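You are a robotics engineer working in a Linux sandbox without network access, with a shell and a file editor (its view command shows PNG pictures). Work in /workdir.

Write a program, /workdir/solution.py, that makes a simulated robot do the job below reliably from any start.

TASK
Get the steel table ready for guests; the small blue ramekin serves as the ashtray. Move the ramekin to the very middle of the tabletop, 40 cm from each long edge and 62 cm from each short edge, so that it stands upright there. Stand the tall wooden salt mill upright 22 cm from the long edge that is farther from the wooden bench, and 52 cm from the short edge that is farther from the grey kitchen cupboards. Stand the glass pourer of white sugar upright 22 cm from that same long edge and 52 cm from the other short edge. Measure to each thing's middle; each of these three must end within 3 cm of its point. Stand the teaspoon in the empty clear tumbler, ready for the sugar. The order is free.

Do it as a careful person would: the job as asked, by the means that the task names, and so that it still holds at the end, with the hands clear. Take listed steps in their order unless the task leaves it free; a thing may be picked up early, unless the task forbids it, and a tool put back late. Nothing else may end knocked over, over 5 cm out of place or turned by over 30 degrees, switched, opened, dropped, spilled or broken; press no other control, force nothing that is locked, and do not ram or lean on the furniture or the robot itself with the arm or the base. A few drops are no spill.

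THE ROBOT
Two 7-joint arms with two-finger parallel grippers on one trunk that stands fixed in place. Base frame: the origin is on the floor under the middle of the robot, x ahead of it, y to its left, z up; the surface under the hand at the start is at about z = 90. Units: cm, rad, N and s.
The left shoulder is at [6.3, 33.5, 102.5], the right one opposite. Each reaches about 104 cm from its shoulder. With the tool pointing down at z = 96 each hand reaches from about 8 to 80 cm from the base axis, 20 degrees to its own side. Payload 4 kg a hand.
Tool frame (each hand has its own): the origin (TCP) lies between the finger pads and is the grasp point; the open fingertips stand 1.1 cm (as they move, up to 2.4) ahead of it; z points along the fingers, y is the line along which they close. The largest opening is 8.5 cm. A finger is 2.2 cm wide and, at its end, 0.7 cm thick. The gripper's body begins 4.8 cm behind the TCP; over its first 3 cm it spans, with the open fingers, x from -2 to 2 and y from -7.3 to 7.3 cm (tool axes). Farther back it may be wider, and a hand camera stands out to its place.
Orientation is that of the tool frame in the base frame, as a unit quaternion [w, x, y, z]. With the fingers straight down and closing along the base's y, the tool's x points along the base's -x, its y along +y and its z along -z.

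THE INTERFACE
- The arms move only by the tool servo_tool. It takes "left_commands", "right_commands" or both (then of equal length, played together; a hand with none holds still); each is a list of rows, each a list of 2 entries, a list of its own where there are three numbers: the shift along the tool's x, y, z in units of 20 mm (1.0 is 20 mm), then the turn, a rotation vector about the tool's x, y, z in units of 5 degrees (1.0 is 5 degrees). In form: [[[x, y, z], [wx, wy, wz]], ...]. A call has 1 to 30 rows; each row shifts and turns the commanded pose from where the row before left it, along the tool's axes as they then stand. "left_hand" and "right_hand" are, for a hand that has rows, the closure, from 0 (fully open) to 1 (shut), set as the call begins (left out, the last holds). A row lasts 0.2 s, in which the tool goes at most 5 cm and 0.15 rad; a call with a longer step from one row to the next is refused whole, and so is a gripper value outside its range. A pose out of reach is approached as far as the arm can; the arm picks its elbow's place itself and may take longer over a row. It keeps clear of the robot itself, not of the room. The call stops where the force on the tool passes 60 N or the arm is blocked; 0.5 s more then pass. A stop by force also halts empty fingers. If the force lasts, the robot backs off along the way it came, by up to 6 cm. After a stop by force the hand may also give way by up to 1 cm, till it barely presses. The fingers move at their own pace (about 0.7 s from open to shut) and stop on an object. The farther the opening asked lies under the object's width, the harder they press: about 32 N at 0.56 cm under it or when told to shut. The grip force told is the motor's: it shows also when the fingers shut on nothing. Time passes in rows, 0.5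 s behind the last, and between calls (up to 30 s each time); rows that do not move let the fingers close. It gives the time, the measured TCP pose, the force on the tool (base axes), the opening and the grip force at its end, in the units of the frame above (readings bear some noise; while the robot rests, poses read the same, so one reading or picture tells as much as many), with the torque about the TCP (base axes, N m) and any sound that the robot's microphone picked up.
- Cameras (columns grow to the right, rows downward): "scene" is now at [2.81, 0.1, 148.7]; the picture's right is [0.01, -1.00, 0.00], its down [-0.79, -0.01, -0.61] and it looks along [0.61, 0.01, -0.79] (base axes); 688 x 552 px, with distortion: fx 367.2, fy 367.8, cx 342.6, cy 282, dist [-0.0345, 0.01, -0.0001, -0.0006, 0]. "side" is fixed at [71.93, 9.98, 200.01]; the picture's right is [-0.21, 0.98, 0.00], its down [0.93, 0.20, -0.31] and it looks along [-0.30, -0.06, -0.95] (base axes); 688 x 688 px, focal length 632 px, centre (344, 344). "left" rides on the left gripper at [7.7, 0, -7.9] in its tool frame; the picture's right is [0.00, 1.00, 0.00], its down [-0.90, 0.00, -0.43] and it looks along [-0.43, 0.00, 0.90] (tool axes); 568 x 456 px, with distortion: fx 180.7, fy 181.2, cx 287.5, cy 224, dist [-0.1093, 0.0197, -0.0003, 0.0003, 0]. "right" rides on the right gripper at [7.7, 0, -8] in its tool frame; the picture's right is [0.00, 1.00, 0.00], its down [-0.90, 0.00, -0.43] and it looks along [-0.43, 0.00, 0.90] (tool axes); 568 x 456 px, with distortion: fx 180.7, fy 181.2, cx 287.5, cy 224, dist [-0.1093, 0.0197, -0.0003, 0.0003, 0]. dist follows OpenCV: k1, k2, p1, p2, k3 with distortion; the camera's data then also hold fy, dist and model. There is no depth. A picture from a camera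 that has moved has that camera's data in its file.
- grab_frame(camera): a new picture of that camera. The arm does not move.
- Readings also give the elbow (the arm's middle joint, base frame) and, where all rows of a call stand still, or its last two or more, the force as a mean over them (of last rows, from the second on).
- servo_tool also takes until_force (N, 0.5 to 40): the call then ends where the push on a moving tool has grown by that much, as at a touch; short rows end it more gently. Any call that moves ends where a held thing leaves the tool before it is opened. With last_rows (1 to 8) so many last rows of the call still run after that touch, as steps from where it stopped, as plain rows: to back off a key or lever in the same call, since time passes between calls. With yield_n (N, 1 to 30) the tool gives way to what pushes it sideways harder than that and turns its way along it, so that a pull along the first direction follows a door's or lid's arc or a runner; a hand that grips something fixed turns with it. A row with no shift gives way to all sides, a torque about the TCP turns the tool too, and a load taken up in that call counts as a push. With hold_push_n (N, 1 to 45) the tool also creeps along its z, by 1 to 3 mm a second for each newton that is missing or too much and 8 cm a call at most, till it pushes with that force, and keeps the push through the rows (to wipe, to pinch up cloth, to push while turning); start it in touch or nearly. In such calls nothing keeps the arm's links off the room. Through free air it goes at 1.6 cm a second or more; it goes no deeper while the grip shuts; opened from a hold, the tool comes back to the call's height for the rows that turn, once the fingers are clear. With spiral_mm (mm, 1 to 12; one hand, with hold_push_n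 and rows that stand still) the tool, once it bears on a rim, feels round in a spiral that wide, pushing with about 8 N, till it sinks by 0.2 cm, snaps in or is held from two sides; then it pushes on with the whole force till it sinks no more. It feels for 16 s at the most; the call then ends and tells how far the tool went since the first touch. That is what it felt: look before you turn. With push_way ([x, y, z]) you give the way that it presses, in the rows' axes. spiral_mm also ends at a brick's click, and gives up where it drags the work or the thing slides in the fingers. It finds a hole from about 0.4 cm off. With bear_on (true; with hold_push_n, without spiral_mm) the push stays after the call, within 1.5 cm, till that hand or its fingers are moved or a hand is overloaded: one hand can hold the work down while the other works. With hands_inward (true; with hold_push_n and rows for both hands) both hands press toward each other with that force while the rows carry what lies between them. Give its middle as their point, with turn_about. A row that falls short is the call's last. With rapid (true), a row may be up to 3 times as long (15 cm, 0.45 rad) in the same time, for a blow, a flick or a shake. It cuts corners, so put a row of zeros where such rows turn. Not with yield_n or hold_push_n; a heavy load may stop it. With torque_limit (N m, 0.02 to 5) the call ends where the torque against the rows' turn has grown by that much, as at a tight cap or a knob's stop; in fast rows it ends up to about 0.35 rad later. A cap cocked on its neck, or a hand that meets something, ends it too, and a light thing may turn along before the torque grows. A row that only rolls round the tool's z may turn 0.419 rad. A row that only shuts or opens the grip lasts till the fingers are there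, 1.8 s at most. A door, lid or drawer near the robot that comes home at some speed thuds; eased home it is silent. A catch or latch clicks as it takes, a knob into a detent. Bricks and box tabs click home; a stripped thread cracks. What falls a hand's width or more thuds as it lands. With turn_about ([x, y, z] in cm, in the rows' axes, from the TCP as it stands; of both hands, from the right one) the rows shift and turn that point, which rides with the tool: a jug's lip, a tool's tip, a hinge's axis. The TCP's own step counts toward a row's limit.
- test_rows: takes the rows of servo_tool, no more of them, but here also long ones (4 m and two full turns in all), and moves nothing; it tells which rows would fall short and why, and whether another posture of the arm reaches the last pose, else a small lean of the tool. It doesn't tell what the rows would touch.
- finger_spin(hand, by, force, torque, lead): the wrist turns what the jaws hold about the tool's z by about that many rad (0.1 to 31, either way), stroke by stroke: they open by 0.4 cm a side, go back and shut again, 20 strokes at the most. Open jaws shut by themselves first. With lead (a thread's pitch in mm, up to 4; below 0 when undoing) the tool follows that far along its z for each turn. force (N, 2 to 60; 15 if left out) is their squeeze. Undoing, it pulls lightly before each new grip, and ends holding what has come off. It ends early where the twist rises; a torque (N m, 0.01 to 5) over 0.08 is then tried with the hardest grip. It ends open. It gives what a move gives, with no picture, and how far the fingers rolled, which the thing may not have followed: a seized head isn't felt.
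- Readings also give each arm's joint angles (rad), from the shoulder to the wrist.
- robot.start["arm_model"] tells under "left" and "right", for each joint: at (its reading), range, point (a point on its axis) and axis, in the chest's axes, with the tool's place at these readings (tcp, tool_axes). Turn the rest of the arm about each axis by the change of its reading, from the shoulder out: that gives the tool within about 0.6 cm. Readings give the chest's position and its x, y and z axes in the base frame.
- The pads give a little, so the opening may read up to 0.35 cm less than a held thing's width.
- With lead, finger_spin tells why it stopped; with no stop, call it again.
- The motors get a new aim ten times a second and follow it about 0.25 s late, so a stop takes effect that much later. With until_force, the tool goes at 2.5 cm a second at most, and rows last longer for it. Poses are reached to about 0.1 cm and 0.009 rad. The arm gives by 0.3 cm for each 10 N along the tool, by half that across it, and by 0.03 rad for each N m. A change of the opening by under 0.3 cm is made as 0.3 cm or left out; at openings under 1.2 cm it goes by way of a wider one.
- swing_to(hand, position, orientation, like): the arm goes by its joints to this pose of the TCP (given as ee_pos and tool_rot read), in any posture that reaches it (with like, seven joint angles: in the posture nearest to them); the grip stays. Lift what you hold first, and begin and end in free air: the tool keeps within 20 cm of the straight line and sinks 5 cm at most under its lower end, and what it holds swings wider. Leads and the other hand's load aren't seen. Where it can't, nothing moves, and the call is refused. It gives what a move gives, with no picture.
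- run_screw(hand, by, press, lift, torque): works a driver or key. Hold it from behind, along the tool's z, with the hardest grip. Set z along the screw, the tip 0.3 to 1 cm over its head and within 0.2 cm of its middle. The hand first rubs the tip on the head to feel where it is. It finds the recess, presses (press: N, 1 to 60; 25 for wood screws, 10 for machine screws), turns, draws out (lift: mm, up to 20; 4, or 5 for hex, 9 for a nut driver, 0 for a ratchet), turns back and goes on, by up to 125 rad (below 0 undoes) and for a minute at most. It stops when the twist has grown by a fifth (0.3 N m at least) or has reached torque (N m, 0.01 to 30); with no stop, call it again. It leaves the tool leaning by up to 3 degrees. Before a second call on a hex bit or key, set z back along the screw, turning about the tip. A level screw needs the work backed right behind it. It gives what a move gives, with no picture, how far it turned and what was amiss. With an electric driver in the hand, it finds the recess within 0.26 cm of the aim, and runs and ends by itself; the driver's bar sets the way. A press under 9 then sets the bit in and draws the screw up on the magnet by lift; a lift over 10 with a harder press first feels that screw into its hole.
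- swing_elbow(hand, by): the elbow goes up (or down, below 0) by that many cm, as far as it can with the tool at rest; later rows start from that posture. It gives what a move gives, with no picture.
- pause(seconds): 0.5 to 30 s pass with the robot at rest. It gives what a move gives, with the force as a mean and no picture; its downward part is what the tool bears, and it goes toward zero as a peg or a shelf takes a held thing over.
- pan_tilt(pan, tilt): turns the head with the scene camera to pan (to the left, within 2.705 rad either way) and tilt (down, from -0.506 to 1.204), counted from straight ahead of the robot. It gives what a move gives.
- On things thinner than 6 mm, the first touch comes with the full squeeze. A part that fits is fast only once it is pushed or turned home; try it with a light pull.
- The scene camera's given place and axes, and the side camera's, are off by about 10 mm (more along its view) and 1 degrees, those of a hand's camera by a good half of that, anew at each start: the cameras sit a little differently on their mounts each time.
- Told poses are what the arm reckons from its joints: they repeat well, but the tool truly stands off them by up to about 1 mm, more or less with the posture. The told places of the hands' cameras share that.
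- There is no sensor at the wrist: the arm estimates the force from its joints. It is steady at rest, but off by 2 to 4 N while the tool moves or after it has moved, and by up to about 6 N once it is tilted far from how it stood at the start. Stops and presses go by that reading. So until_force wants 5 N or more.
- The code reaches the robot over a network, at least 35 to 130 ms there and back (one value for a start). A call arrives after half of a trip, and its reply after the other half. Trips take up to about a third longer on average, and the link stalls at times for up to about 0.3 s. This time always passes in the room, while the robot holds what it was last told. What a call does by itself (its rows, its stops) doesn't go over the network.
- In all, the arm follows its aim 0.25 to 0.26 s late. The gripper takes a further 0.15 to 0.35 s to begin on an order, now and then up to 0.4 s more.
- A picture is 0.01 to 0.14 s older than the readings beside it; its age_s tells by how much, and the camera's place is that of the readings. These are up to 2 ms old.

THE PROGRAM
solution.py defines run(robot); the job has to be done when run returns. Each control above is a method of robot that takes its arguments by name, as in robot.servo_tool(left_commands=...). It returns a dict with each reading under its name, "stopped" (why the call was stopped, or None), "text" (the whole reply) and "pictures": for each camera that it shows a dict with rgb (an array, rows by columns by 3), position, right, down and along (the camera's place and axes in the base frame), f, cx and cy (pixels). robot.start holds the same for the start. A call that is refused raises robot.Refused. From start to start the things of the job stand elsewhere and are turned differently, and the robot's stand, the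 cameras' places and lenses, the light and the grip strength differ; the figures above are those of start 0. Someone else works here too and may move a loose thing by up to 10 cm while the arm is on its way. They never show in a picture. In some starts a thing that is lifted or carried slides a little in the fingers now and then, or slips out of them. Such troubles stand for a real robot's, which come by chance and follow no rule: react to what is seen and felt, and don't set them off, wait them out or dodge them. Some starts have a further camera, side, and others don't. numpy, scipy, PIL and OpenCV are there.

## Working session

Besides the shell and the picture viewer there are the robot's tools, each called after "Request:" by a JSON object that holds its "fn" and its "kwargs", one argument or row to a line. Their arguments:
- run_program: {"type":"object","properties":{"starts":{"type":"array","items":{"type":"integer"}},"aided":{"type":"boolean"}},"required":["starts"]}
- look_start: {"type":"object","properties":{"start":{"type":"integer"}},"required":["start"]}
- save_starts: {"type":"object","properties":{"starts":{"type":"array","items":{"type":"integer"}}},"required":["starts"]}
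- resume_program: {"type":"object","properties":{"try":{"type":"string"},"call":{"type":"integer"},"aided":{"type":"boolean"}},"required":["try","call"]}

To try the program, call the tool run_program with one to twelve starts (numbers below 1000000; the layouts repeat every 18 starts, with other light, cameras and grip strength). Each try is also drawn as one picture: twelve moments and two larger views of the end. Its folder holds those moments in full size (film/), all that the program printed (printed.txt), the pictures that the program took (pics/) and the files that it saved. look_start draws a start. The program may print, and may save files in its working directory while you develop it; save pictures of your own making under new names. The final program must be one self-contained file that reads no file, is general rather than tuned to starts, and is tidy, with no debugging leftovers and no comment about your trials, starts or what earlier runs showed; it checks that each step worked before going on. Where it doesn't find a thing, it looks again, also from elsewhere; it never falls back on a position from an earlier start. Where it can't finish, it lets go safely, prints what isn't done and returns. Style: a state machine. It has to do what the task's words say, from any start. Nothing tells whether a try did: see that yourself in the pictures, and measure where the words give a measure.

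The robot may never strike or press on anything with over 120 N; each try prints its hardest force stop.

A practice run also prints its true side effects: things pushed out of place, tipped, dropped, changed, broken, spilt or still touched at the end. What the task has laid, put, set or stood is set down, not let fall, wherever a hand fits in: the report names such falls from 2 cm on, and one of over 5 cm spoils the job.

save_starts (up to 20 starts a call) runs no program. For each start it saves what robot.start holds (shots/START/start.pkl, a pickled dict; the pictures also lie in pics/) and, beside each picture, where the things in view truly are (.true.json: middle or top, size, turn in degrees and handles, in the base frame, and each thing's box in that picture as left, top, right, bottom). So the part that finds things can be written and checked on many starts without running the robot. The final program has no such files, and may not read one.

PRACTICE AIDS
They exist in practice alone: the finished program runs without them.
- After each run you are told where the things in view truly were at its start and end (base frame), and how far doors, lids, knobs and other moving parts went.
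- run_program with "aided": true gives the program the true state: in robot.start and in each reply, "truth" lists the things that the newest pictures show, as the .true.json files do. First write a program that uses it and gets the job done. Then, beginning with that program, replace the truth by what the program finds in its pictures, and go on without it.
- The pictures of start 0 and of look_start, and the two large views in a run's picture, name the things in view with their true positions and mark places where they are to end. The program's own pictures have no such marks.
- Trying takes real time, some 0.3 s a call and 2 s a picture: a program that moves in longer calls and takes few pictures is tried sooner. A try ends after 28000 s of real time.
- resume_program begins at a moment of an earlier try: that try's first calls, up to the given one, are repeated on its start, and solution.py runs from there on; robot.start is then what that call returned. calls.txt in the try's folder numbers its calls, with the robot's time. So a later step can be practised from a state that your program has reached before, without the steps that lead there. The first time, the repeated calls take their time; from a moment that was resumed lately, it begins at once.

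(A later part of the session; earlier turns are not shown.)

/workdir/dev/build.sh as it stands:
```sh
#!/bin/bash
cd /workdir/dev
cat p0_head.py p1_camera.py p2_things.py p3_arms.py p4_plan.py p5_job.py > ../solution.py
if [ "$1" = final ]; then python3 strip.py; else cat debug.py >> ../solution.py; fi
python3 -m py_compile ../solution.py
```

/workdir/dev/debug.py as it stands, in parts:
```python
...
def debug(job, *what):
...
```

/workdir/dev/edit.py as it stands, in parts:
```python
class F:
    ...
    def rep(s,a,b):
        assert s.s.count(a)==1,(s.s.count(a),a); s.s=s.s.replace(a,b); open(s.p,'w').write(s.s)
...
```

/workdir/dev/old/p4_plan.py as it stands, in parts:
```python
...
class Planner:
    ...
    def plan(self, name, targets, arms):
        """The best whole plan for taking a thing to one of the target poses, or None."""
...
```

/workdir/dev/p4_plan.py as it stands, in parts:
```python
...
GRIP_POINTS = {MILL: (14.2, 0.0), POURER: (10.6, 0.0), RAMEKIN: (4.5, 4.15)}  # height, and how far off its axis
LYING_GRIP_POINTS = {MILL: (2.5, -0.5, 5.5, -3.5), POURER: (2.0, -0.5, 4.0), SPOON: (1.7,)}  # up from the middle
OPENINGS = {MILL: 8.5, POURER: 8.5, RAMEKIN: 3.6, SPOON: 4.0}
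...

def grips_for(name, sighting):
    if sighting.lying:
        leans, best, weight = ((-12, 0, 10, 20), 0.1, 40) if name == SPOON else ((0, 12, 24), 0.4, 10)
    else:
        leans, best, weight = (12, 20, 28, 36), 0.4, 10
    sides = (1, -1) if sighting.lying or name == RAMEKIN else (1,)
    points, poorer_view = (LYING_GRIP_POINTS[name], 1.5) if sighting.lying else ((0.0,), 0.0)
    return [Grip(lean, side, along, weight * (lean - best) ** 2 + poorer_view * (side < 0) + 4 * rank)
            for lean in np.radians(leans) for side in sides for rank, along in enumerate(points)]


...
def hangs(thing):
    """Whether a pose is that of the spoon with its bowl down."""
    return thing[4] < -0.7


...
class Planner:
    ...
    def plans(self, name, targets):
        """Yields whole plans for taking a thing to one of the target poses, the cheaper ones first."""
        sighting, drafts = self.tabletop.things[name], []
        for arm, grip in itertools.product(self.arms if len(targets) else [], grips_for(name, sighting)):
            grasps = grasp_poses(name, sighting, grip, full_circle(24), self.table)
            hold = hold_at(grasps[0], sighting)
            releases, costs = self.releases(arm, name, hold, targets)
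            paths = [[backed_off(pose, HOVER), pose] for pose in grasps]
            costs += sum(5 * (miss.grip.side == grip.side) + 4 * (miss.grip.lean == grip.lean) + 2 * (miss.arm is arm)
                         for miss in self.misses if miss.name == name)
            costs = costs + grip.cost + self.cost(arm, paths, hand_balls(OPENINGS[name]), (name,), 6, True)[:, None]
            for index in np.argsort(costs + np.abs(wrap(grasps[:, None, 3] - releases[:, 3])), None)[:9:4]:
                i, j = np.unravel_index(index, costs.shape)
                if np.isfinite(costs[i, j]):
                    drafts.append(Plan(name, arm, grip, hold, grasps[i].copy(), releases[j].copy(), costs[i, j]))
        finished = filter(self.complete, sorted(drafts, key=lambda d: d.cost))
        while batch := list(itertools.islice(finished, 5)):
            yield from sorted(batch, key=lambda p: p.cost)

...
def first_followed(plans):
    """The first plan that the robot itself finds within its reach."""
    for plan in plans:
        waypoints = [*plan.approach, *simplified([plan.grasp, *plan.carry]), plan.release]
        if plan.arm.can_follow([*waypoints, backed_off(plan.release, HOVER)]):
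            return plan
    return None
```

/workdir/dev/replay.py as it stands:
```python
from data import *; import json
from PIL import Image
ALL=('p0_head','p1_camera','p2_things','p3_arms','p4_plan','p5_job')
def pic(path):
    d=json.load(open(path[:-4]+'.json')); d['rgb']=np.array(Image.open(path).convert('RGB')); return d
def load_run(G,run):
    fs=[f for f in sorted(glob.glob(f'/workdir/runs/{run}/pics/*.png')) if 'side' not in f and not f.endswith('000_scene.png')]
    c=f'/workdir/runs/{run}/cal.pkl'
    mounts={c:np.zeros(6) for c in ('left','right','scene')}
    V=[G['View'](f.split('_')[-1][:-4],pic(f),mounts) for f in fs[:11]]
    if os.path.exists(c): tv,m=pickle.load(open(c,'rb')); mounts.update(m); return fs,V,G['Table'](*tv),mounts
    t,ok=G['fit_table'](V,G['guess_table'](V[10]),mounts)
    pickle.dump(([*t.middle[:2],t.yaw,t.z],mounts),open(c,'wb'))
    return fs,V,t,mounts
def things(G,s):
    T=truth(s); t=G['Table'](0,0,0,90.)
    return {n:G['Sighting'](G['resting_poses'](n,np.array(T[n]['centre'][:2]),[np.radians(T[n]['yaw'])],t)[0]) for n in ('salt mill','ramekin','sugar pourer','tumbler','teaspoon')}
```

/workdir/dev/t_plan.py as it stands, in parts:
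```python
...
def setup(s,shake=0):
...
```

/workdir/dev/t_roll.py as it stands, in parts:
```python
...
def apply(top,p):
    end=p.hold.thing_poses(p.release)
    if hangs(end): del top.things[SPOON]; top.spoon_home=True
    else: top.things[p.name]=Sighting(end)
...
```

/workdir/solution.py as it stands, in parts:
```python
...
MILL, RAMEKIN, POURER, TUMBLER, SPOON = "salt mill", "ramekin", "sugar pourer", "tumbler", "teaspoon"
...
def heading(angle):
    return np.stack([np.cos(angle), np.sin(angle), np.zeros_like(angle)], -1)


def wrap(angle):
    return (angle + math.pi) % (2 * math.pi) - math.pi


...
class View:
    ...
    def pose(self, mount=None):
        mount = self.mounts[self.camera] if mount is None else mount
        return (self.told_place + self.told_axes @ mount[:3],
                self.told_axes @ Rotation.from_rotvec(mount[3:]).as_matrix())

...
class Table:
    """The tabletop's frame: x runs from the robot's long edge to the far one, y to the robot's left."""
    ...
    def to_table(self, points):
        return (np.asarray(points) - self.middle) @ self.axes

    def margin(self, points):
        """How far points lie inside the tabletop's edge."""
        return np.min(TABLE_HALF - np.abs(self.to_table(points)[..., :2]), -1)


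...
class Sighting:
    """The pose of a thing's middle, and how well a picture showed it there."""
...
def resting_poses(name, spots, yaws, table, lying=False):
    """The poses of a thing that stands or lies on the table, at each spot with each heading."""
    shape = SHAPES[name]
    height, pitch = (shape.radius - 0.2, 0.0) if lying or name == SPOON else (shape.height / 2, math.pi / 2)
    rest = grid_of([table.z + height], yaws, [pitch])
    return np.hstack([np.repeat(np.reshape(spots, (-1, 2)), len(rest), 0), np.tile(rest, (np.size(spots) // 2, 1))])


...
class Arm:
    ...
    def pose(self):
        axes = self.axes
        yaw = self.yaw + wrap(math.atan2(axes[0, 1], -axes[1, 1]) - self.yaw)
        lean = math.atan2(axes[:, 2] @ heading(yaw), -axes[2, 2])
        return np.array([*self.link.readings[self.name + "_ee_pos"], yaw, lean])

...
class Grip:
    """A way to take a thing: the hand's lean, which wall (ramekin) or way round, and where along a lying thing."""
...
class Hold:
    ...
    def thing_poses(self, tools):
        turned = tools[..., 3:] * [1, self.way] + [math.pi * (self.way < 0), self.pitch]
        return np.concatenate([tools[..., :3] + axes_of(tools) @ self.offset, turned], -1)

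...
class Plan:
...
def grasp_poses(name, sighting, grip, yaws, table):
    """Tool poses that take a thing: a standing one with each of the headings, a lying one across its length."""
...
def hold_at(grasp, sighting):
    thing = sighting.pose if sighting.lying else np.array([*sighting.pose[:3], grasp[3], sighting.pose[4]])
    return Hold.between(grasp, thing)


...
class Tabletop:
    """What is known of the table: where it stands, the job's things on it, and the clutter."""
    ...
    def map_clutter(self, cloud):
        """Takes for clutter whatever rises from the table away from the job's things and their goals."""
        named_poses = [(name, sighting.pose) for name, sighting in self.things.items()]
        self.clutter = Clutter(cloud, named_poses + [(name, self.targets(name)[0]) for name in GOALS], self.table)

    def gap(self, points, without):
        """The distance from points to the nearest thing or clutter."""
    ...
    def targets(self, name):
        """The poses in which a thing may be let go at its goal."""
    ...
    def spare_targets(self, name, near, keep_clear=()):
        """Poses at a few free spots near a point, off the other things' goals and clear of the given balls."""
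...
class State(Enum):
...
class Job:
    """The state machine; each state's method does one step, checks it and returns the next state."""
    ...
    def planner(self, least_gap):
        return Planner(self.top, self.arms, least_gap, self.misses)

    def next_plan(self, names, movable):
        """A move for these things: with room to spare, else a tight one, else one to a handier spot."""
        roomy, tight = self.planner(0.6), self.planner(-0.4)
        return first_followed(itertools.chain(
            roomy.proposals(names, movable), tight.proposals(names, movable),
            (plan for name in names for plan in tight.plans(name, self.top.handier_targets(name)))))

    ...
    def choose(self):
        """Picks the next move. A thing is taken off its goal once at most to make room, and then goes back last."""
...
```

```bash
cd /workdir/dev; cat p2_things.py
```

```text
# ---------------------------------------------------------------- the things

@dataclass(frozen=True)
class Shape:
    """A thing's size, and its outline as (height, radius) pairs from its foot up."""
    height: float
    radius: float
    wall: tuple
    rims: tuple = ()
    seams: tuple = ()
    head: tuple = ()
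    wall_weight: float = 1.0
    least_score: float = 0.5


SHAPES = {
    MILL: Shape(18.0, 2.8, wall=((0.3, 2.6), (12.5, 2.3)), seams=((0.3, 2.6),), head=(15.3, 2.35), least_score=0.45),
    RAMEKIN: Shape(4.6, 4.5, wall=((0.2, 4.2), (4.4, 4.5)), rims=((4.6, 4.4), (4.6, 4.15)), seams=((0.0, 4.1),)),
    POURER: Shape(13.5, 3.4, wall=((0.3, 3.25), (10.5, 2.9)), rims=((12.85, 2.7),), seams=((11.7, 2.75), (0.7, 3.2)),
                  least_score=0.52),
    TUMBLER: Shape(9.2, 4.0, wall=((0.3, 3.35), (9.2, 4.05)), rims=((9.25, 3.8),), seams=((0.2, 3.3),),
                   wall_weight=0.3),
    SPOON: Shape(14.0, 0.9, wall=((0.0, 0.5), (11.5, 1.4)), rims=((14.0, 0.6),), least_score=0.44),
}
SPOON_BOWL = (4.8, 2.25, 1.4)  # its middle along the spoon, half its length, half its width
SPOON_ARCH = ((-7, -4, 1.5, 2.6, 7), (0.5, 0.4, -0.55, -0.35, -0.3))  # along it, and how far under its middle
STRIKING_PARTS = {SPOON: SPOON_BOWL[0], POURER: 5.6, MILL: 0.0}  # bowl, cap and wooden body, from the middle on
TUMBLER_BOTTOM = 1.0


@dataclass(frozen=True)
class Sighting:
    """The pose of a thing's middle, and how well a picture showed it there."""
    pose: np.ndarray
    score: float = 0.0

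    @property
    def xy(self):
        return self.pose[:2]

    @property
    def lying(self):
        return abs(self.pose[4]) < 0.7

    def differs(self, other, tolerance=1.6):
        turned = abs(wrap(self.pose[3] - other.pose[3])) if self.lying else 0
        return np.linalg.norm(self.xy - other.xy) > tolerance or turned > 0.3


def best_of(sightings):
    return max(sightings, key=lambda sighting: sighting.score, default=Sighting(np.zeros(5)))


def resting_poses(name, spots, yaws, table, lying=False):
    """The poses of a thing that stands or lies on the table, at each spot with each heading."""
    shape = SHAPES[name]
    height, pitch = (shape.radius - 0.2, 0.0) if lying or name == SPOON else (shape.height / 2, math.pi / 2)
    rest = grid_of([table.z + height], yaws, [pitch])
    return np.hstack([np.repeat(np.reshape(spots, (-1, 2)), len(rest), 0), np.tile(rest, (np.size(spots) // 2, 1))])


def spoon_in_tumbler(tumbler, table, yaws, slants, tip_outs, tip_asides):
    """Poses of the spoon with its tip on the tumbler's bottom, that far off the middle, slanting from upright."""
    yaw, slant, out, aside = grid_of(yaws, slants, tip_outs, tip_asides).T
    tips = (np.append(tumbler.xy, table.z + TUMBLER_BOTTOM)
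            + out[:, None] * heading(yaw) + aside[:, None] * heading(yaw + math.pi / 2))
    poses = np.column_stack([tips, yaw, slant - math.pi / 2])
    poses[:, :3] -= SHAPES[SPOON].height / 2 * axes_of(poses)[..., 0]
    return poses


def hull_points(name, pose):
    shape = SHAPES[name]
    circles = shape.wall + shape.rims + (((shape.head[0] + 1, shape.head[1]),) if shape.head else ())
    return placed(np.array([(z - shape.height / 2, r * math.cos(turn), r * math.sin(turn))
                            for z, r in circles for turn in full_circle(16)]), pose)


def body_distance(name, pose, points):
    """The distance of points from a thing, taken as a cylinder."""
    shape, local = SHAPES[name], (points - pose[:3]) @ axes_of(pose)
    out, over = np.hypot(local[..., 1], local[..., 2]) - shape.radius, np.abs(local[..., 0]) - shape.height / 2
    return np.hypot(np.maximum(out, 0), np.maximum(over, 0)) + np.minimum(np.maximum(out, over), 0)


class Evidence:
    """Edge and colour maps of one view, which outlines are matched against."""

    def __init__(self, view, table):
        self.view = view
        self.eye = view.pose()[0].astype(np.float32)
        pixels = view.project(table.to_base(grid_of(np.arange(-38.0, 0), np.arange(-55.0, 56), [0.0])))
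        pixels = pixels[view.sees(pixels)]
        pixels = pixels if len(pixels) > 50 else np.argwhere(view.usable > 0)[::97, ::-1]

        smooth = cv2.GaussianBlur(view.rgb, (0, 0), 0.7)
        detail = smooth - cv2.GaussianBlur(view.rgb, (0, 0), 4)
        dx, dy = (cv2.Scharr(detail, -1, *order) / 32 for order in ((1, 0), (0, 1)))
        xx, yy, xy = (cv2.GaussianBlur((a * b).mean(-1), (0, 0), 0.7) for a, b in ((dx, dx), (dy, dy), (dx, dy)))
        energy = xx + yy
        floor = 6 * np.percentile(sample(energy, pixels), 40) + 4
        self.edges = np.dstack([yy - xx, -2 * xy]) / (energy + floor)[..., None].astype(np.float32)
        self.faint = np.dstack([yy - xx, -2 * xy]) / (energy + 0.2 * floor)[..., None].astype(np.float32)
        self.busy = cv2.GaussianBlur(energy / (energy + 60), (0, 0), 1.5)
        self.grey = smooth.mean(-1)
        self.grain = float(math.sqrt(floor))

        logs = np.log(smooth + 12)
        red, green, blue = np.moveaxis(logs - np.median(sample(logs, pixels), 0), -1, 0)
        self.blue = np.clip((blue - red - 0.12) / 0.2, 0, 1)
        self.wood = np.clip((red - blue - 0.17) / 0.13, 0, 1) * np.clip((red - green - 0.05) / 0.06, 0, 1)
        leaf = np.clip((green - np.maximum(red, blue) - 0.1) / 0.1, 0, 1)
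        self.coloured = np.maximum.reduce([self.blue, self.wood, leaf])
        self.foliage = np.minimum(5 * cv2.GaussianBlur(leaf, (0, 0), 8), 1)  # also covers the small leaves between
        rays = view.rays(4)
        over_table = table.margin(self.eye + rays * (self.eye[2] - table.z) / np.maximum(-rays[..., 2:], 0.01)) > 0.5
        self.wood *= cv2.resize(np.where(over_table, 1, 0.45).astype(np.float32), red.shape[::-1])  # the floor is wood
        self.open = view.usable.copy()

    def hide(self, points):
        """Leaves out what lies behind a body, given by points on its hull."""
        pixels = self.view.project(points)
        if np.abs(pixels).max() < 2000:
            hull = cv2.convexHull(np.round(pixels).astype(np.int32))
            cv2.fillConvexPoly(self.open, hull, 0)
            cv2.polylines(self.open, [hull], True, 0, 5)

    def hide_balls(self, balls):
        """Leaves out what lies behind balls, given as rows of (x, y, z, radius)."""
        corners = unit(grid_of(*[(-1.0, 0.0, 1.0)] * 3))
        for ball in balls:
            self.hide(ball[:3] + ball[3] * corners)

    def edge_sums(self, edges, points, tangents, weights):
        """Weighted edge agreement along outlines, and the weight that is in sight."""
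        pixels = self.view.project(points)
        way = unit(self.view.project(points + 0.2 * tangents) - pixels)
        found = sample(edges, pixels)
        agree = found[..., 0] * (way[..., 0] ** 2 - way[..., 1] ** 2) + found[..., 1] * 2 * way[..., 0] * way[..., 1]
        shown = weights * sample(self.open, pixels)
        return np.sum(agree * shown, -1), np.sum(shown, -1)

    def mean(self, image, points):
        pixels = self.view.project(points)
        shown = sample(self.open, pixels)
        return np.sum(sample(image, pixels) * shown, -1) / (np.sum(shown, -1) + 0.5)


def score_round(name, evidence, poses):
    """How well a round thing at each pose explains a view, and which share of it is in sight."""
    shape = SHAPES[name]
    axis = axes_of(poses)[:, None, :, 0].astype(np.float32)
    foot = poses[:, None, :3].astype(np.float32) - axis * np.float32(shape.height / 2)
    eye_height = np.sum((evidence.eye - foot) * axis, -1, keepdims=True)
    toward = evidence.eye - foot - eye_height * axis + np.float32(1e-3)
    eye_range, toward = np.linalg.norm(toward, axis=-1, keepdims=True), unit(toward)
    side = np.cross(axis, toward)
    (z0, r0), (z1, r1) = shape.wall
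    slope = (r1 - r0) / (z1 - z0)
    grazing = (r0 + slope * (eye_height - z0)) / eye_range
    parts = []

    steps = np.linspace(0.06, 0.94, int(z1 - z0) + 2, dtype=np.float32)[:, None]
    heights, radii = z0 + steps * (z1 - z0), r0 + steps * (r1 - r0)
    cosine = np.clip(grazing, -1, 1)
    slant = eye_range / np.hypot(eye_range, eye_height - z1 / 2)
    for sign in (-1, 1):
        radial = cosine * toward + sign * np.sqrt(1 - cosine ** 2) * side
        points = foot + heights * axis + radii * radial
        weight = shape.wall_weight * slant * (np.abs(grazing) < 0.9) * np.ones_like(steps)
        parts.append((points, np.broadcast_to(axis + slope * radial, points.shape), weight))

    turn = full_circle(24).astype(np.float32)[:, None]
    radial, tangent = np.cos(turn) * toward + np.sin(turn) * side, np.cos(turn) * side - np.sin(turn) * toward
    facing = np.cos(turn) > np.maximum(grazing, 0) + 0.1
    for z, r in shape.rims:
        parts.append((foot + z * axis + r * radial, tangent, (facing | (eye_height > z)) * np.float32(r / 3)))
    for z, r in shape.seams:
        parts.append((foot + z * axis + r * radial, tangent, facing * np.float32(shape.wall_weight * r / 4)))
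    skin = [foot + heights * axis + radii * (math.cos(a) * toward + math.sin(a) * side) for a in (-0.6, 0, 0.6)]
    if shape.head:
        z, r = shape.head
        over = np.cross(unit(evidence.eye - foot - z * axis), side)
        radial, tangent = np.cos(turn) * over + np.sin(turn) * side, np.cos(turn) * side - np.sin(turn) * over
        parts.append((foot + z * axis + r * radial, tangent,
                      (np.sum(radial * axis, -1, keepdims=True) > -0.25) * np.float32(r / 3)))
        skin.append(foot + z * axis + 0.7 * r * radial)

    points, tangents, weights = (np.concatenate(column, 1) for column in zip(*parts))
    agree, shown = evidence.edge_sums(evidence.edges, points, tangents, weights[..., 0])
    score, skin = agree / (shown + 1), np.concatenate(skin, 1)
    if name == MILL:
        score *= np.clip(2 * evidence.mean(evidence.wood, skin) - 0.2, 0, 1)
    elif name == RAMEKIN:
        score *= np.where(grazing[:, 0, 0] < 0.6, 0.4 + 0.6 * evidence.mean(evidence.blue, skin), 1.0)
    else:
        z, r = shape.rims[0]
        score *= 1 - evidence.mean(evidence.coloured, skin)
        score *= np.clip(0.3 + 1.5 * evidence.mean(evidence.busy, foot + z * axis + r * radial), 0, 1)
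    if name == TUMBLER:  # seen edge on, its rim is like any straight line
        score *= np.clip(3 * (eye_height - shape.height) / eye_range, 0, 1)[:, 0, 0]
    return score, shown / np.maximum(weights.sum((1, 2)), 1e-3)


def score_spoon(evidence, poses):
    """The same for the spoon: a glittering oval bowl with a thin streak of a handle behind it."""
    def points(along, across):
        return placed(np.column_stack([along, across, np.interp(along, *SPOON_ARCH)]), poses).astype(np.float32)

    turn, (middle, length, width) = full_circle(20), SPOON_BOWL
    rim, around = (points(middle + (length + out) * np.cos(turn), (width + out) * np.sin(turn)) for out in (0, 1.6))
    agree, shown = evidence.edge_sums(evidence.edges, rim, unit(np.roll(rim, -1, 1) - np.roll(rim, 1, 1)), 1.0)
    bowl = np.maximum(agree / (shown + 1), 0) * np.clip(0.2 + 2 * evidence.mean(evidence.busy, rim), 0, 1)

    along, width = np.linspace(-6.5, 1.5, 17), np.linspace(0.45, 0.25, 17)
    spine = points(along, 0 * width)
    way = unit(np.gradient(spine, axis=1))
    agree, handle_shown = sum(np.array(evidence.edge_sums(evidence.faint, points(along, k * width), way, 1.0))
                              for k in (-1, 1))
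    flanks = np.maximum(*(evidence.mean(evidence.grey, points(along, k * (width + 0.3))) for k in (-1, 1)))
    ridge = np.maximum(evidence.mean(evidence.grey, spine) - flanks, 0)
    handle = 0.6 * np.maximum(agree / (handle_shown + 1), 0) + 0.4 * ridge / (ridge + 2 * evidence.grain)

    alone = (1 - evidence.mean(evidence.busy, around)) * (1 - evidence.mean(evidence.foliage, spine))
    plain = 1 - evidence.mean(evidence.coloured, np.concatenate([rim, spine], 1)) ** 2
    share = np.minimum(shown / len(turn), 0.3 + handle_shown / (2 * len(along)))
    return np.sqrt(bowl * (handle + 0.02)) * alone * plain, share


def score_poses(name, evidence, poses):
    """The score of each pose; it fades where little of the thing would be in sight."""
    scores = [np.zeros(0)]
    for start in range(0, len(poses), 2000):
        some = poses[start:start + 2000]
        score, share = score_spoon(evidence, some) if name == SPOON else score_round(name, evidence, some)
        scores.append(score * np.clip((share - 0.25) / 0.4, 0, 1))
    return np.concatenate(scores)


def best_pose(name, evidence, poses):
    scores = score_poses(name, evidence, poses)
    return Sighting(poses[scores.argmax()], float(scores.max()))


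def refine(name, evidence, pose, step=0.4):
    """Climbs from a pose on the table to the best one near it."""
    best = Sighting(pose)
    moves = grid_of((0, -1, 1), (0, -1, 1), [0], (0, -0.15, 0.15) if best.lying else [0], [0])
    for _ in range(30):
        last, best = best, best_pose(name, evidence, best.pose + step * moves)
        if best.score <= last.score + 1e-6:
            step /= 2
        if step < 0.04:
            break
    return best


def search(name, evidence, spots, table, lying=False):
    """The best sighting of a thing whose middle or, if it lies, whose most striking part is near one of the spots."""
    lying = lying or name == SPOON
    if lying and len(spots):
        probes = resting_poses(name, spots, [0.0], table, lying)[:, None, :3] + 1.2 * heading(full_circle(8))
        spots = spots[evidence.mean(evidence.wood if name == MILL else evidence.busy, probes) > 0.12]
    poses = resting_poses(name, spots, full_circle(36 if lying else 1), table, lying)
    if lying:
        poses[:, :3] -= STRIKING_PARTS[name] * heading(poses[:, 3])
    scores, found = score_poses(name, evidence, poses), []
    while len(found) < 6 and scores.max(initial=0) > 0.1:
        pose = poses[scores.argmax()]
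        found.append(refine(name, evidence, pose, 0.3))
        near = np.linalg.norm(poses[:, :2] - pose[:2], axis=1) < 1.5
        scores[near & (np.abs(wrap(poses[:, 3] - pose[3])) < 0.4)] = 0
    return best_of(found)


def stereo_points(first, others, table):
    """Points on whatever rises from the table, where one view's marks agree with those of two views near it."""
    eye, rays = first.pose()[0], first.rays().astype(np.float32)
    run = rays / np.maximum(-rays[..., 2:], 0.2)

    def detail(view):
        return cv2.GaussianBlur(view.rgb, (0, 0), 0.8) - cv2.GaussianBlur(view.rgb, (0, 0), 2.5)

    def pooled(a, b):
        return cv2.blur((a * b).mean(-1), (7, 7))

    marks, other_marks = detail(first), [detail(view) for view in others]
    strength = pooled(marks, marks)
    heights = np.arange(-3.0, 27, 0.75)
    agreement = np.ones((len(heights),) + strength.shape, np.float32)
    for layer, height in zip(agreement, heights):
        points = eye.astype(np.float32) + run * np.float32(eye[2] - table.z - height)
        for view, image in zip(others, other_marks):
            pixels = view.project(points)
            seen = sample(image, pixels)
            alike = pooled(marks, seen) / np.sqrt((strength + 0.3) * (pooled(seen, seen) + 0.3))
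            np.minimum(layer, alike * view.sees(pixels), out=layer)
    height = heights[agreement.argmax(0)]
    points = eye + run * (eye[2] - table.z - height)[..., None]
    steady = cv2.blur((np.abs(height - cv2.medianBlur(height.astype(np.float32), 5)) < 1).astype(np.float32), (5, 5))
    good = (agreement.max(0) > 0.75) & (steady > 0.7) & (height > 1.4) & (height < heights[-1]) & (first.usable > 0)
    leafy = first.rgb[..., 1] > 1.1 * np.maximum(first.rgb[..., 0], first.rgb[..., 2])
    over_table = table.margin(eye + run * (eye[2] - table.z)) > 2
    return points[good & (rays[..., 2] < -0.45) & (over_table | (leafy & (table.margin(points) > -height / 3)))]


class Clutter:
    """The distance to everything on the table, except for the job's things at the given poses.

    The spoon's bowl mirrors marks to false heights, so a small, low lump may be nothing but the spoon."""

    def __init__(self, points, named_poses, table):
        self.table = table
        for name, pose in named_poses:
            points = points[body_distance(name, pose, points) > 2.5]
        self.corner = np.append(-TABLE_HALF - 15, 0)
        counts = np.zeros(np.append(2 * TABLE_HALF + 31, 45).astype(int), np.float32)
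        cells = self.cells(points)
        np.add.at(counts, cells, 1)
        solid = (counts > 0) & (ndimage.uniform_filter(counts, 3) * 27 > 25)
        labels, _ = ndimage.label(ndimage.binary_dilation(solid, iterations=1))
        solid &= np.bincount(labels[cells], minlength=labels.max() + 1)[labels] > 150
        solid = np.logical_or.accumulate(solid[..., ::-1], -1)[..., ::-1]
        patches, _ = ndimage.label(ndimage.binary_dilation(solid[..., 0], iterations=2))
        areas, tall = (np.bincount(patches.ravel(), solid[..., height].ravel())[patches] for height in (0, 6))
        bulky = solid & ((areas > 100) | (tall > 0))[..., None]
        self.field, self.bulky_field = (ndimage.distance_transform_edt(~part) if part.any() else part + 99.0
                                        for part in (solid, bulky))

    def cells(self, points):
        index = np.round(self.table.to_table(points) - self.corner).astype(int)
        return tuple(np.moveaxis(np.clip(index, 0, np.append(2 * TABLE_HALF + 30, 44).astype(int)), -1, 0))

    def distance(self, points, for_spoon):
        return (self.bulky_field if for_spoon else self.field)[self.cells(points)]


class Likeness:
    """How a held thing looks in the hand's own camera, to tell later whether it still sits that way."""

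    def __init__(self, view, hull):
        region = np.zeros(view.usable.shape, np.uint8)
        cv2.fillConvexPoly(region, cv2.convexHull(np.round(view.project(hull)).astype(np.int32)), 1)
        self.region = (cv2.dilate(region, np.ones((7, 7))) > 0) & (view.usable > 0)
        self.edges = self.edges_in(view)

    def edges_in(self, view):
        smooth = cv2.GaussianBlur(np.log(view.rgb + 20), (0, 0), 1.2)
        dx, dy = (cv2.Scharr(smooth, -1, *order)[self.region] / 32 for order in ((1, 0), (0, 1)))
        xx, yy, xy = ((a * b).mean(-1) for a, b in ((dx, dx), (dy, dy), (dx, dy)))
        return unit((np.array([xx - yy, 2 * xy]) / (xx + yy + 0.03 ** 2)).ravel())

    def match(self, view):
        return float(self.edges @ self.edges_in(view))
```

```bash
cd /workdir/dev; cat t_plan.py; cat > rollhook.py <<'EOF'


def run(robot):
    import pickle
    job = Job(robot)
    table = Table(70, 0, 0, 90)
    P = {RAMEKIN: (70.6, 0.4), MILL: (35.5, -33.9), POURER: (40.0, 37.3), TUMBLER: (45.8, -32.4)}
    job.top = Tabletop(table, {n: Sighting(resting_poses(n, np.array(p), [0.0], table)[0]) for n, p in P.items()})
    arm = job.arms[1]
    grip = Grip(math.radians(10), 1, 1.7, 0)
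    s = Sighting(resting_poses(SPOON, np.array([47.0, -12.0]), [arm.pose[3]], table)[0])
    grasp = grasp_poses(SPOON, s, grip, None, table)[0]
    job.plan = Plan(SPOON, arm, grip, hold_at(grasp, s), grasp, grasp.copy(), 0, [], [])
    state = State.REROUTE
    while state is not State.SURVEY:
        debug(job, state)
        state = getattr(job, state.name.lower())()
    print("home", job.top.spoon_home)
EOF
./build.sh; cat rollhook.py >> ../solution.py
```

```text
from replay import *; import time
G=lib(ALL); G['debug']=lambda *a:None; globals().update({k:v for k,v in G.items() if k!="__name__"})
np.set_printoptions(precision=1,suppress=True,linewidth=200)
class Rb:
    Refused=RuntimeError
    def test_rows(s,**k): return {'text':''}
def setup(s,shake=0):
    T=truth(s); t=Table(*T['steel table']['top'][:2],0,90.)
    rb=Rb(); rb.start=pickle.load(open(f'/workdir/shots/{s%18}/start.pkl','rb')); job=Job(rb); job.surveyed=True; link=job.link
    for a in link.arms:
        q=Rotation.from_matrix(axes_of(a.park)).as_quat(); link.readings[a.name+'_ee_pos']=a.park[:3]; link.readings[a.name+'_tool_rot']=[q[3],*q[:3]]; a.yaw=a.park[3]
    top=job.top=Tabletop(t,{}); top.things=things(G,s)
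    rng=np.random.default_rng(s); a=rng.uniform(0,7,20000); r=np.sqrt(rng.uniform(0,1,20000)); c=np.c_[np.cos(a),np.sin(a),0*a]
    pts=t.to_base(np.vstack([c*11.8+(3.5,20.4,8),c*r[:,None]*11+(-8,41,18),rng.uniform((-8,-57,2),(32,-6,3.1),(90000,3)),rng.uniform((0,-6,2),(1,-5,2.1),(900,3))]))
    if os.path.exists(f'cloud{s}.pkl'):
        tv,pts=pickle.load(open(f'cloud{s}.pkl','rb')); t=top.table=Table(*tv)
    top.map_clutter(pts)
    while shake:
        n=list(SHAPES)[rng.integers(5)] if shake==1 else MILL; p=top.things[n].pose.copy(); p[:2]+=rng.uniform(4,10)*heading(rng.uniform(0,7))[:2]; p[3]+=rng.uniform(-.5,.5)
        if shake==2: p=resting_poses(n,p[:2],[rng.uniform(0,7)],t,True)[0]
        H=hull_points(n,p)
        if top.gap(H,(n,)).min()>1.5 and t.margin(H).min()>1: top.things[n]=Sighting(p); break
    return job
if __name__=='__main__':
  for s in eval(sys.argv[1]):
    job=setup(s,int(sys.argv[2]) if len(sys.argv)>2 else 0); top=job.top; out=[]; t0=time.time()
    while job.choose()==State.APPROACH:
        job.surveyed=True; p=job.plan; end=p.hold.thing_poses(p.release)
        if hangs(end): del top.things[SPOON]; top.spoon_home=True
        else: top.things[p.name]=Sighting(end)
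        out.append(f"{p.name[:3]}{'' if top.is_done(p.name) else '*SPARE'} {p.arm.name[0]}{np.degrees(p.grip.lean):.0f}/{p.grip.side} up{max(c[2] for c in p.carry)-p.grasp[2]:.0f} c{p.cost:.0f}")
    left=[n for n in job.tries if not top.is_done(n)]
    print(s,' | '.join(out),'STUCK %s'%left if left else '',round(time.time()-t0))
```

Request:
{"fn": "resume_program", "kwargs": {
  "try": "025_start142",
  "call": 109
}}

```text
start 142: the program ran to its end; ended at 225 s after 19 calls; force stops 0; side effects: none; picture: runs/027_start142/film.png
truly, at the start (base frame, cm): ramekin middle [54.3, 10.6, 92.3], turned 179.0 degrees; steel table top [70.0, 0.0, 90.0], turned -90.0 degrees; salt mill middle [35.5, -33.9, 99.0], turned 177.0 degrees; sugar pourer middle [40.0, 37.3, 96.7], turned -24.0 degrees; teaspoon middle [45.1, -1.2, 90.7], turned 166.0 degrees; tumbler middle [45.8, -32.4, 94.6], turned -156.0 degrees; basil sprig middle [61.2, 36.3, 99.7], turned -111.0 degrees; basil sprig middle [57.0, 42.6, 98.9], turned -85.0 degrees
truly, at the end (base frame, cm): ramekin middle [70.6, 0.4, 92.3], turned -174.0 degrees; steel table top [70.0, 0.0, 90.0], turned -90.0 degrees; salt mill middle [35.5, -33.9, 99.0], turned 177.0 degrees; sugar pourer middle [40.0, 37.3, 96.7], turned -24.0 degrees; teaspoon middle [45.5, -33.7, 96.8], turned 58.0 degrees; tumbler middle [45.8, -32.4, 94.6], turned -156.0 degrees; dough ball middle [74.3, -31.3, 91.8]; dough ball middle [75.0, -18.0, 91.7]; dough ball middle [75.5, -45.2, 91.8]; baking tray middle [82.0, -32.0, 91.3], turned -90.0 degrees; basil sprig middle [60.3, 45.4, 99.9], turned -103.0 degrees; basil sprig middle [57.0, 42.6, 98.9], turned -85.0 degrees; dough ball middle [87.4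, -32.3, 92.2]
home True
```

```bash
cd /workdir/dev; ./build.sh final
cat > t_drop.py <<'EOF'
from t_roll import *
import copy
def scenarios(s,count=30):
    f=f'/tmp/drop{s}.pkl'; job=setup(s); top=job.top; t=top.table
    if not os.path.exists(f):
        while job.choose()==State.APPROACH and job.plan.name!=SPOON: job.surveyed=True; apply(top,job.plan)
        p=job.plan; way=np.array([p.grasp,*p.carry]); legs=np.diff(way,axis=0)
        dur=np.maximum(np.linalg.norm(legs[:,:3],axis=1)/1.8,np.linalg.norm(legs[:,3:],axis=1)/.085)*.2+1.2
        rng=np.random.default_rng(s); out=[]
        while len(out)<count:
            k=rng.choice(len(dur),p=dur/dur.sum()); th=p.hold.thing_poses(way[k]+rng.uniform()*legs[k]); h=th[2]-t.z
            q=resting_poses(SPOON,th[:2]+rng.uniform()*(1+.65*h)*heading(rng.uniform(0,7))[:2],[th[3]+rng.normal()*(0.1+.05*h)],t)[0]
            H=np.vstack([q[:3]+np.outer(np.linspace(-7,7,15),heading(q[3]))+np.outer(np.interp(np.linspace(-7,7,15),[-7,2,4.8,7],[.5,.4,1.4,.5])*b,heading(q[3]+1.57)) for b in (-1,1)])
            if top.gap(H,(SPOON,)).min()>0.01 and t.margin(H).min()>0: out.append(q)
        pickle.dump(({a:b.pose for a,b in top.things.items()},out),open(f,'wb'))
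    P,out=pickle.load(open(f,'rb'))
    for i,q in enumerate(out):
        def make(q=q):
            job.tries=dict.fromkeys(job.tries,0); job.set_aside=set(); job.misses=[]
            top.things={a:Sighting(b) for a,b in P.items()}; top.things[SPOON]=Sighting(q); top.spoon_home=False; return job
        yield i,make
def solve(job):
    top=job.top; out=[]
    while len(out)<5 and not top.spoon_home:
        p=job.next_plan([SPOON],[n for n in job.tries if n in top.things])
        if p is None: break
        out.append(p.name[:3]+(f"[{p.grip.along:.1f},{math.degrees(p.grip.lean):.0f},{p.grip.side},c{p.cost:.0f}]" if p.name==SPOON else '')); apply(top,p)
    return out
if __name__=='__main__':
    if len(sys.argv)>2: exec(sys.argv[2],G)
    only=eval(os.environ.get('ONLY','None'))
    for s in eval(sys.argv[1]):
        if only and not any(a==s for a,_ in only): continue
        for i,make in scenarios(s):
            if only and (s,i) not in only: continue
            job=make(); top=job.top; q=top.things[SPOON].pose; t0=time.time(); tum=top.things[TUMBLER].xy
            out=solve(job); rel=(tum-q[:2])
            print(s,i,top.table.to_table(q[:3])[:2],round(math.degrees(wrap(q[3]))),'tum',np.array([rel@heading(q[3])[:2],rel@heading(q[3]+1.571)[:2]]),' '.join(out),'' if top.spoon_home else 'STUCK',round(time.time()-t0),flush=True)
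EOF
export OMP_NUM_THREADS=1; (python3 t_drop.py "range(90,99)" > /tmp/d0a.txt 2>&1 &) ; python3 t_drop.py "range(99,108)" > /tmp/d0b.txt 2>&1; sleep 5; cat /tmp/d0?.txt | wc -l; grep -c STUCK /tmp/d0?.txt
```

```text
long lines: [] lines 1667
Still running in the background as job /tmp/bash_jobs.1000/b6d636cb3c65 (pid 9859).
```

```bash
cd /workdir/dev; pgrep -af t_drop; wc -l /tmp/d0?.txt; grep STUCK /tmp/d0?.txt | cut -d: -f2-; cmp ../solution.py final_v4.py; diff ../solution.py final_v4.py
```

```text
  270 /tmp/d0a.txt
  270 /tmp/d0b.txt
  540 total
90 21 [-31.1 -33.5] -104 tum [ 1.3 -5. ]  STUCK 3
91 26 [-25.4 -34.5] -134 tum [-4.7  6.9]  STUCK 3
92 4 [-29.4 -53.5] 102 tum [-0.2 -5.5]  STUCK 4
99 17 [-25.8 -32.5] 146 tum [-1.2  8. ]  STUCK 3
102 25 [-22.6 -34.8] 173 tum [-0.3  7.1]  STUCK 4
105 12 [-20.1 -24.5] 18 tum [-1.7 -8.6]  STUCK 3
106 0 [-24.1 -26.9] 169 tum [-1.   5.7]  STUCK 3
../solution.py final_v4.py differ: byte 13479, line 277
277c277
<     Updates `mounts`; returns the table and whether at least three of its edges confirm it."""
---
>     Updates `mounts`; returns the table and whether the edges confirm it."""
304c304
<     on_edge = np.concatenate([points for points, _, _ in found])
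---
>     on_edge = np.concatenate([points for points, _, _ in found])[np.abs(misses(state, found)) < 1]
306c306
<     return table, sorted(support)[1] >= 80
---
>     return table, sorted(support)[1] >= 20 and min(support) >= 5
836c836
< HELD_WIDTHS = {MILL: (3.5, 5.9), POURER: (4.5, 7.1), RAMEKIN: (0.3, 1.6), SPOON: (0.1, 1.6)}
---
> HELD_WIDTHS = {MILL: (3.5, 5.9), POURER: (4.5, 7.1), RAMEKIN: (0.3, 1.6), SPOON: (0.3, 1.6)}
```

```bash
cd /workdir/dev; export OMP_NUM_THREADS=1 ONLY="[(90,21),(91,26),(92,4),(99,17),(102,25),(105,12),(106,0)]"
(python3 t_drop.py "range(90,108)" "LYING_GRIP_POINTS[SPOON]=(1.7,4.0)" > /tmp/v1.txt 2>&1 &)
python3 t_drop.py "range(90,108)" "LYING_GRIP_POINTS[SPOON]=(1.7,5.0)" > /tmp/v2.txt 2>&1
sed 's/(-12, 0, 10, 20), 0.1, 40/(-30, -12, 0, 10, 20, 32), 0.1, 40/' p4_plan.py | sed -n '/^def grips_for/,/^def grasp_poses/p' | head -n -1 > /tmp/gf.py
(python3 t_drop.py "range(90,108)" "exec(open('/tmp/gf.py').read())" > /tmp/v3.txt 2>&1 &)
python3 t_drop.py "range(90,108)" "exec(open('/tmp/gf.py').read());LYING_GRIP_POINTS[SPOON]=(1.7,4.0)" > /tmp/v4.txt 2>&1; sleep 10; tail -n 9 /tmp/v[1-4].txt; cat /tmp/d0?.txt | awk '{print $NF}' | sort -n | tail -3;  cat /tmp/d0?.txt | grep -cE "\] +(sal|ram|sug)|tea.*tea"
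```

```text
==> /tmp/v1.txt <==
90 21 [-31.1 -33.5] -104 tum [ 1.3 -5. ] tea[4.0,20,1,c35]  3
91 26 [-25.4 -34.5] -134 tum [-4.7  6.9]  STUCK 6
92 4 [-29.4 -53.5] 102 tum [-0.2 -5.5] tea[4.0,20,1,c55]  4
99 17 [-25.8 -32.5] 146 tum [-1.2  8. ] tea[4.0,20,-1,c40]  2
102 25 [-22.6 -34.8] 173 tum [-0.3  7.1] tea[4.0,20,-1,c41]  2
105 12 [-20.1 -24.5] 18 tum [-1.7 -8.6] sal tea[4.0,20,1,c37]  8
106 0 [-24.1 -26.9] 169 tum [-1.   5.7]  STUCK 11

==> /tmp/v2.txt <==
90 21 [-31.1 -33.5] -104 tum [ 1.3 -5. ] tea[5.0,20,1,c29]  3
91 26 [-25.4 -34.5] -134 tum [-4.7  6.9]  STUCK 6
92 4 [-29.4 -53.5] 102 tum [-0.2 -5.5] tea[5.0,20,1,c45]  1
99 17 [-25.8 -32.5] 146 tum [-1.2  8. ] tea[5.0,20,-1,c31]  2
102 25 [-22.6 -34.8] 173 tum [-0.3  7.1] tea[5.0,20,-1,c32]  2
105 12 [-20.1 -24.5] 18 tum [-1.7 -8.6] sal tea[5.0,20,1,c30]  7
106 0 [-24.1 -26.9] 169 tum [-1.   5.7] tea[5.0,20,-1,c48]  6

==> /tmp/v3.txt <==
90 21 [-31.1 -33.5] -104 tum [ 1.3 -5. ]  STUCK 8
91 26 [-25.4 -34.5] -134 tum [-4.7  6.9] tea[1.7,-30,1,c44] tea[1.7,0,1,c8]  12
92 4 [-29.4 -53.5] 102 tum [-0.2 -5.5]  STUCK 6
99 17 [-25.8 -32.5] 146 tum [-1.2  8. ] tea[1.7,32,-1,c58]  5
102 25 [-22.6 -34.8] 173 tum [-0.3  7.1]  STUCK 6
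105 12 [-20.1 -24.5] 18 tum [-1.7 -8.6] sal tea[1.7,32,1,c50]  15
106 0 [-24.1 -26.9] 169 tum [-1.   5.7]  STUCK 7

==> /tmp/v4.txt <==
90 21 [-31.1 -33.5] -104 tum [ 1.3 -5. ] tea[4.0,20,1,c35]  5
91 26 [-25.4 -34.5] -134 tum [-4.7  6.9] tea[1.7,-30,1,c44] tea[1.7,0,1,c8]  17
92 4 [-29.4 -53.5] 102 tum [-0.2 -5.5] tea[4.0,20,1,c55]  9
99 17 [-25.8 -32.5] 146 tum [-1.2  8. ] tea[4.0,20,-1,c40]  4
102 25 [-22.6 -34.8] 173 tum [-0.3  7.1] tea[4.0,20,-1,c41]  3
105 12 [-20.1 -24.5] 18 tum [-1.7 -8.6] sal tea[4.0,20,1,c37]  12
106 0 [-24.1 -26.9] 169 tum [-1.   5.7]  STUCK 13
7
8
10
14
```

```bash
cd /workdir/dev; mkdir -p v4b && cp p[0-5]_*.py v4b/; python3 - <<'EOF'
from edit import F
f=F('p4_plan.py')
f.rep("SPOON: (1.7,)}  # up from the middle","SPOON: (1.7, 4.6)}  # up from the middle")
f.rep('''def grips_for(name, sighting):
    if sighting.lying:''','''def grips_for(name, sighting, target):
    """The grips for taking a thing to a target. The end of the spoon's handle serves only to shift it on the table."""
    if sighting.lying:''')
f.rep('''    points, poorer_view = (LYING_GRIP_POINTS[name], 1.5) if sighting.lying else ((0.0,), 0.0)
''','''    points, poorer_view = (LYING_GRIP_POINTS[name], 1.5) if sighting.lying else ((0.0,), 0.0)
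    points = points[:1] if hangs(target) else points
''')
f.rep('''        for arm, grip in itertools.product(self.arms if len(targets) else [], grips_for(name, sighting)):''',
'''        for arm, grip in itertools.product(self.arms, grips_for(name, sighting, targets[0]) if len(targets) else []):''')
EOF
cat pointhook.py
cat > endhook.py <<'EOF'


_choose, _grips = Job.choose, grips_for
def _hooked(self):
    global grips_for
    top = self.top
    if top.clutter is None:
        top.map_clutter(self.cloud)
    k = self.tries[SPOON]
    if k >= 3 or SPOON not in top.things:
        return State.END
    lean, side = ((20, 1), (20, -1), (10, 1))[k]
    grips_for = lambda n, s, t: [g for g in _grips(n, s, t) if g.along > 3 and abs(math.degrees(g.lean) - lean) < 1 and g.side == side]
    xy = top.things[SPOON].xy
    T = top.spare_targets(SPOON, xy + [0, -12 * np.sign(xy[1])])
    self.plan = first_followed(self.planner(0.3).plans(SPOON, T))
    self.tries[SPOON] += 1
    if self.plan is None:
        print(lean, side, "no plan")
        return State.CHOOSE
    print(lean, side, "from", np.round(top.things[SPOON].pose, 1), "to", np.round(self.plan.hold.thing_poses(self.plan.release), 1))
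    self.reroutes, self.firm, self.likeness, self.surveyed = 0, True, None, False
    debug(self, self.plan)
    return State.APPROACH
Job.choose = _hooked
EOF
./build.sh; cat endhook.py >> ../solution.py; export OMP_NUM_THREADS=1 ONLY="[(90,21),(91,26),(92,4),(99,17),(102,25),(105,12),(106,0)]"; python3 t_drop.py "range(90,108)"
```

```text
import random as _random
_point = _random.SystemRandom().choice((4.0, -0.5))
LYING_GRIP_POINTS[POURER] = (_point,)
print("pourer grip point", _point)
90 21 [-31.1 -33.5] -104 tum [ 1.3 -5. ] tea[4.6,20,1,c32] tea[1.7,10,1,c12]  7
91 26 [-25.4 -34.5] -134 tum [-4.7  6.9]  STUCK 3
92 4 [-29.4 -53.5] 102 tum [-0.2 -5.5] tea[4.6,20,-1,c42] tea[1.7,10,1,c8]  7
99 17 [-25.8 -32.5] 146 tum [-1.2  8. ] tea[4.6,20,-1,c28] tea[1.7,10,-1,c10]  9
102 25 [-22.6 -34.8] 173 tum [-0.3  7.1] tea[4.6,20,-1,c27] tea[1.7,10,-1,c10]  7
105 12 [-20.1 -24.5] 18 tum [-1.7 -8.6] tea[4.6,10,1,c45] tea[1.7,10,1,c9]  9
106 0 [-24.1 -26.9] 169 tum [-1.   5.7] tea[4.6,20,-1,c48] tea[1.7,10,1,c7]  11
```

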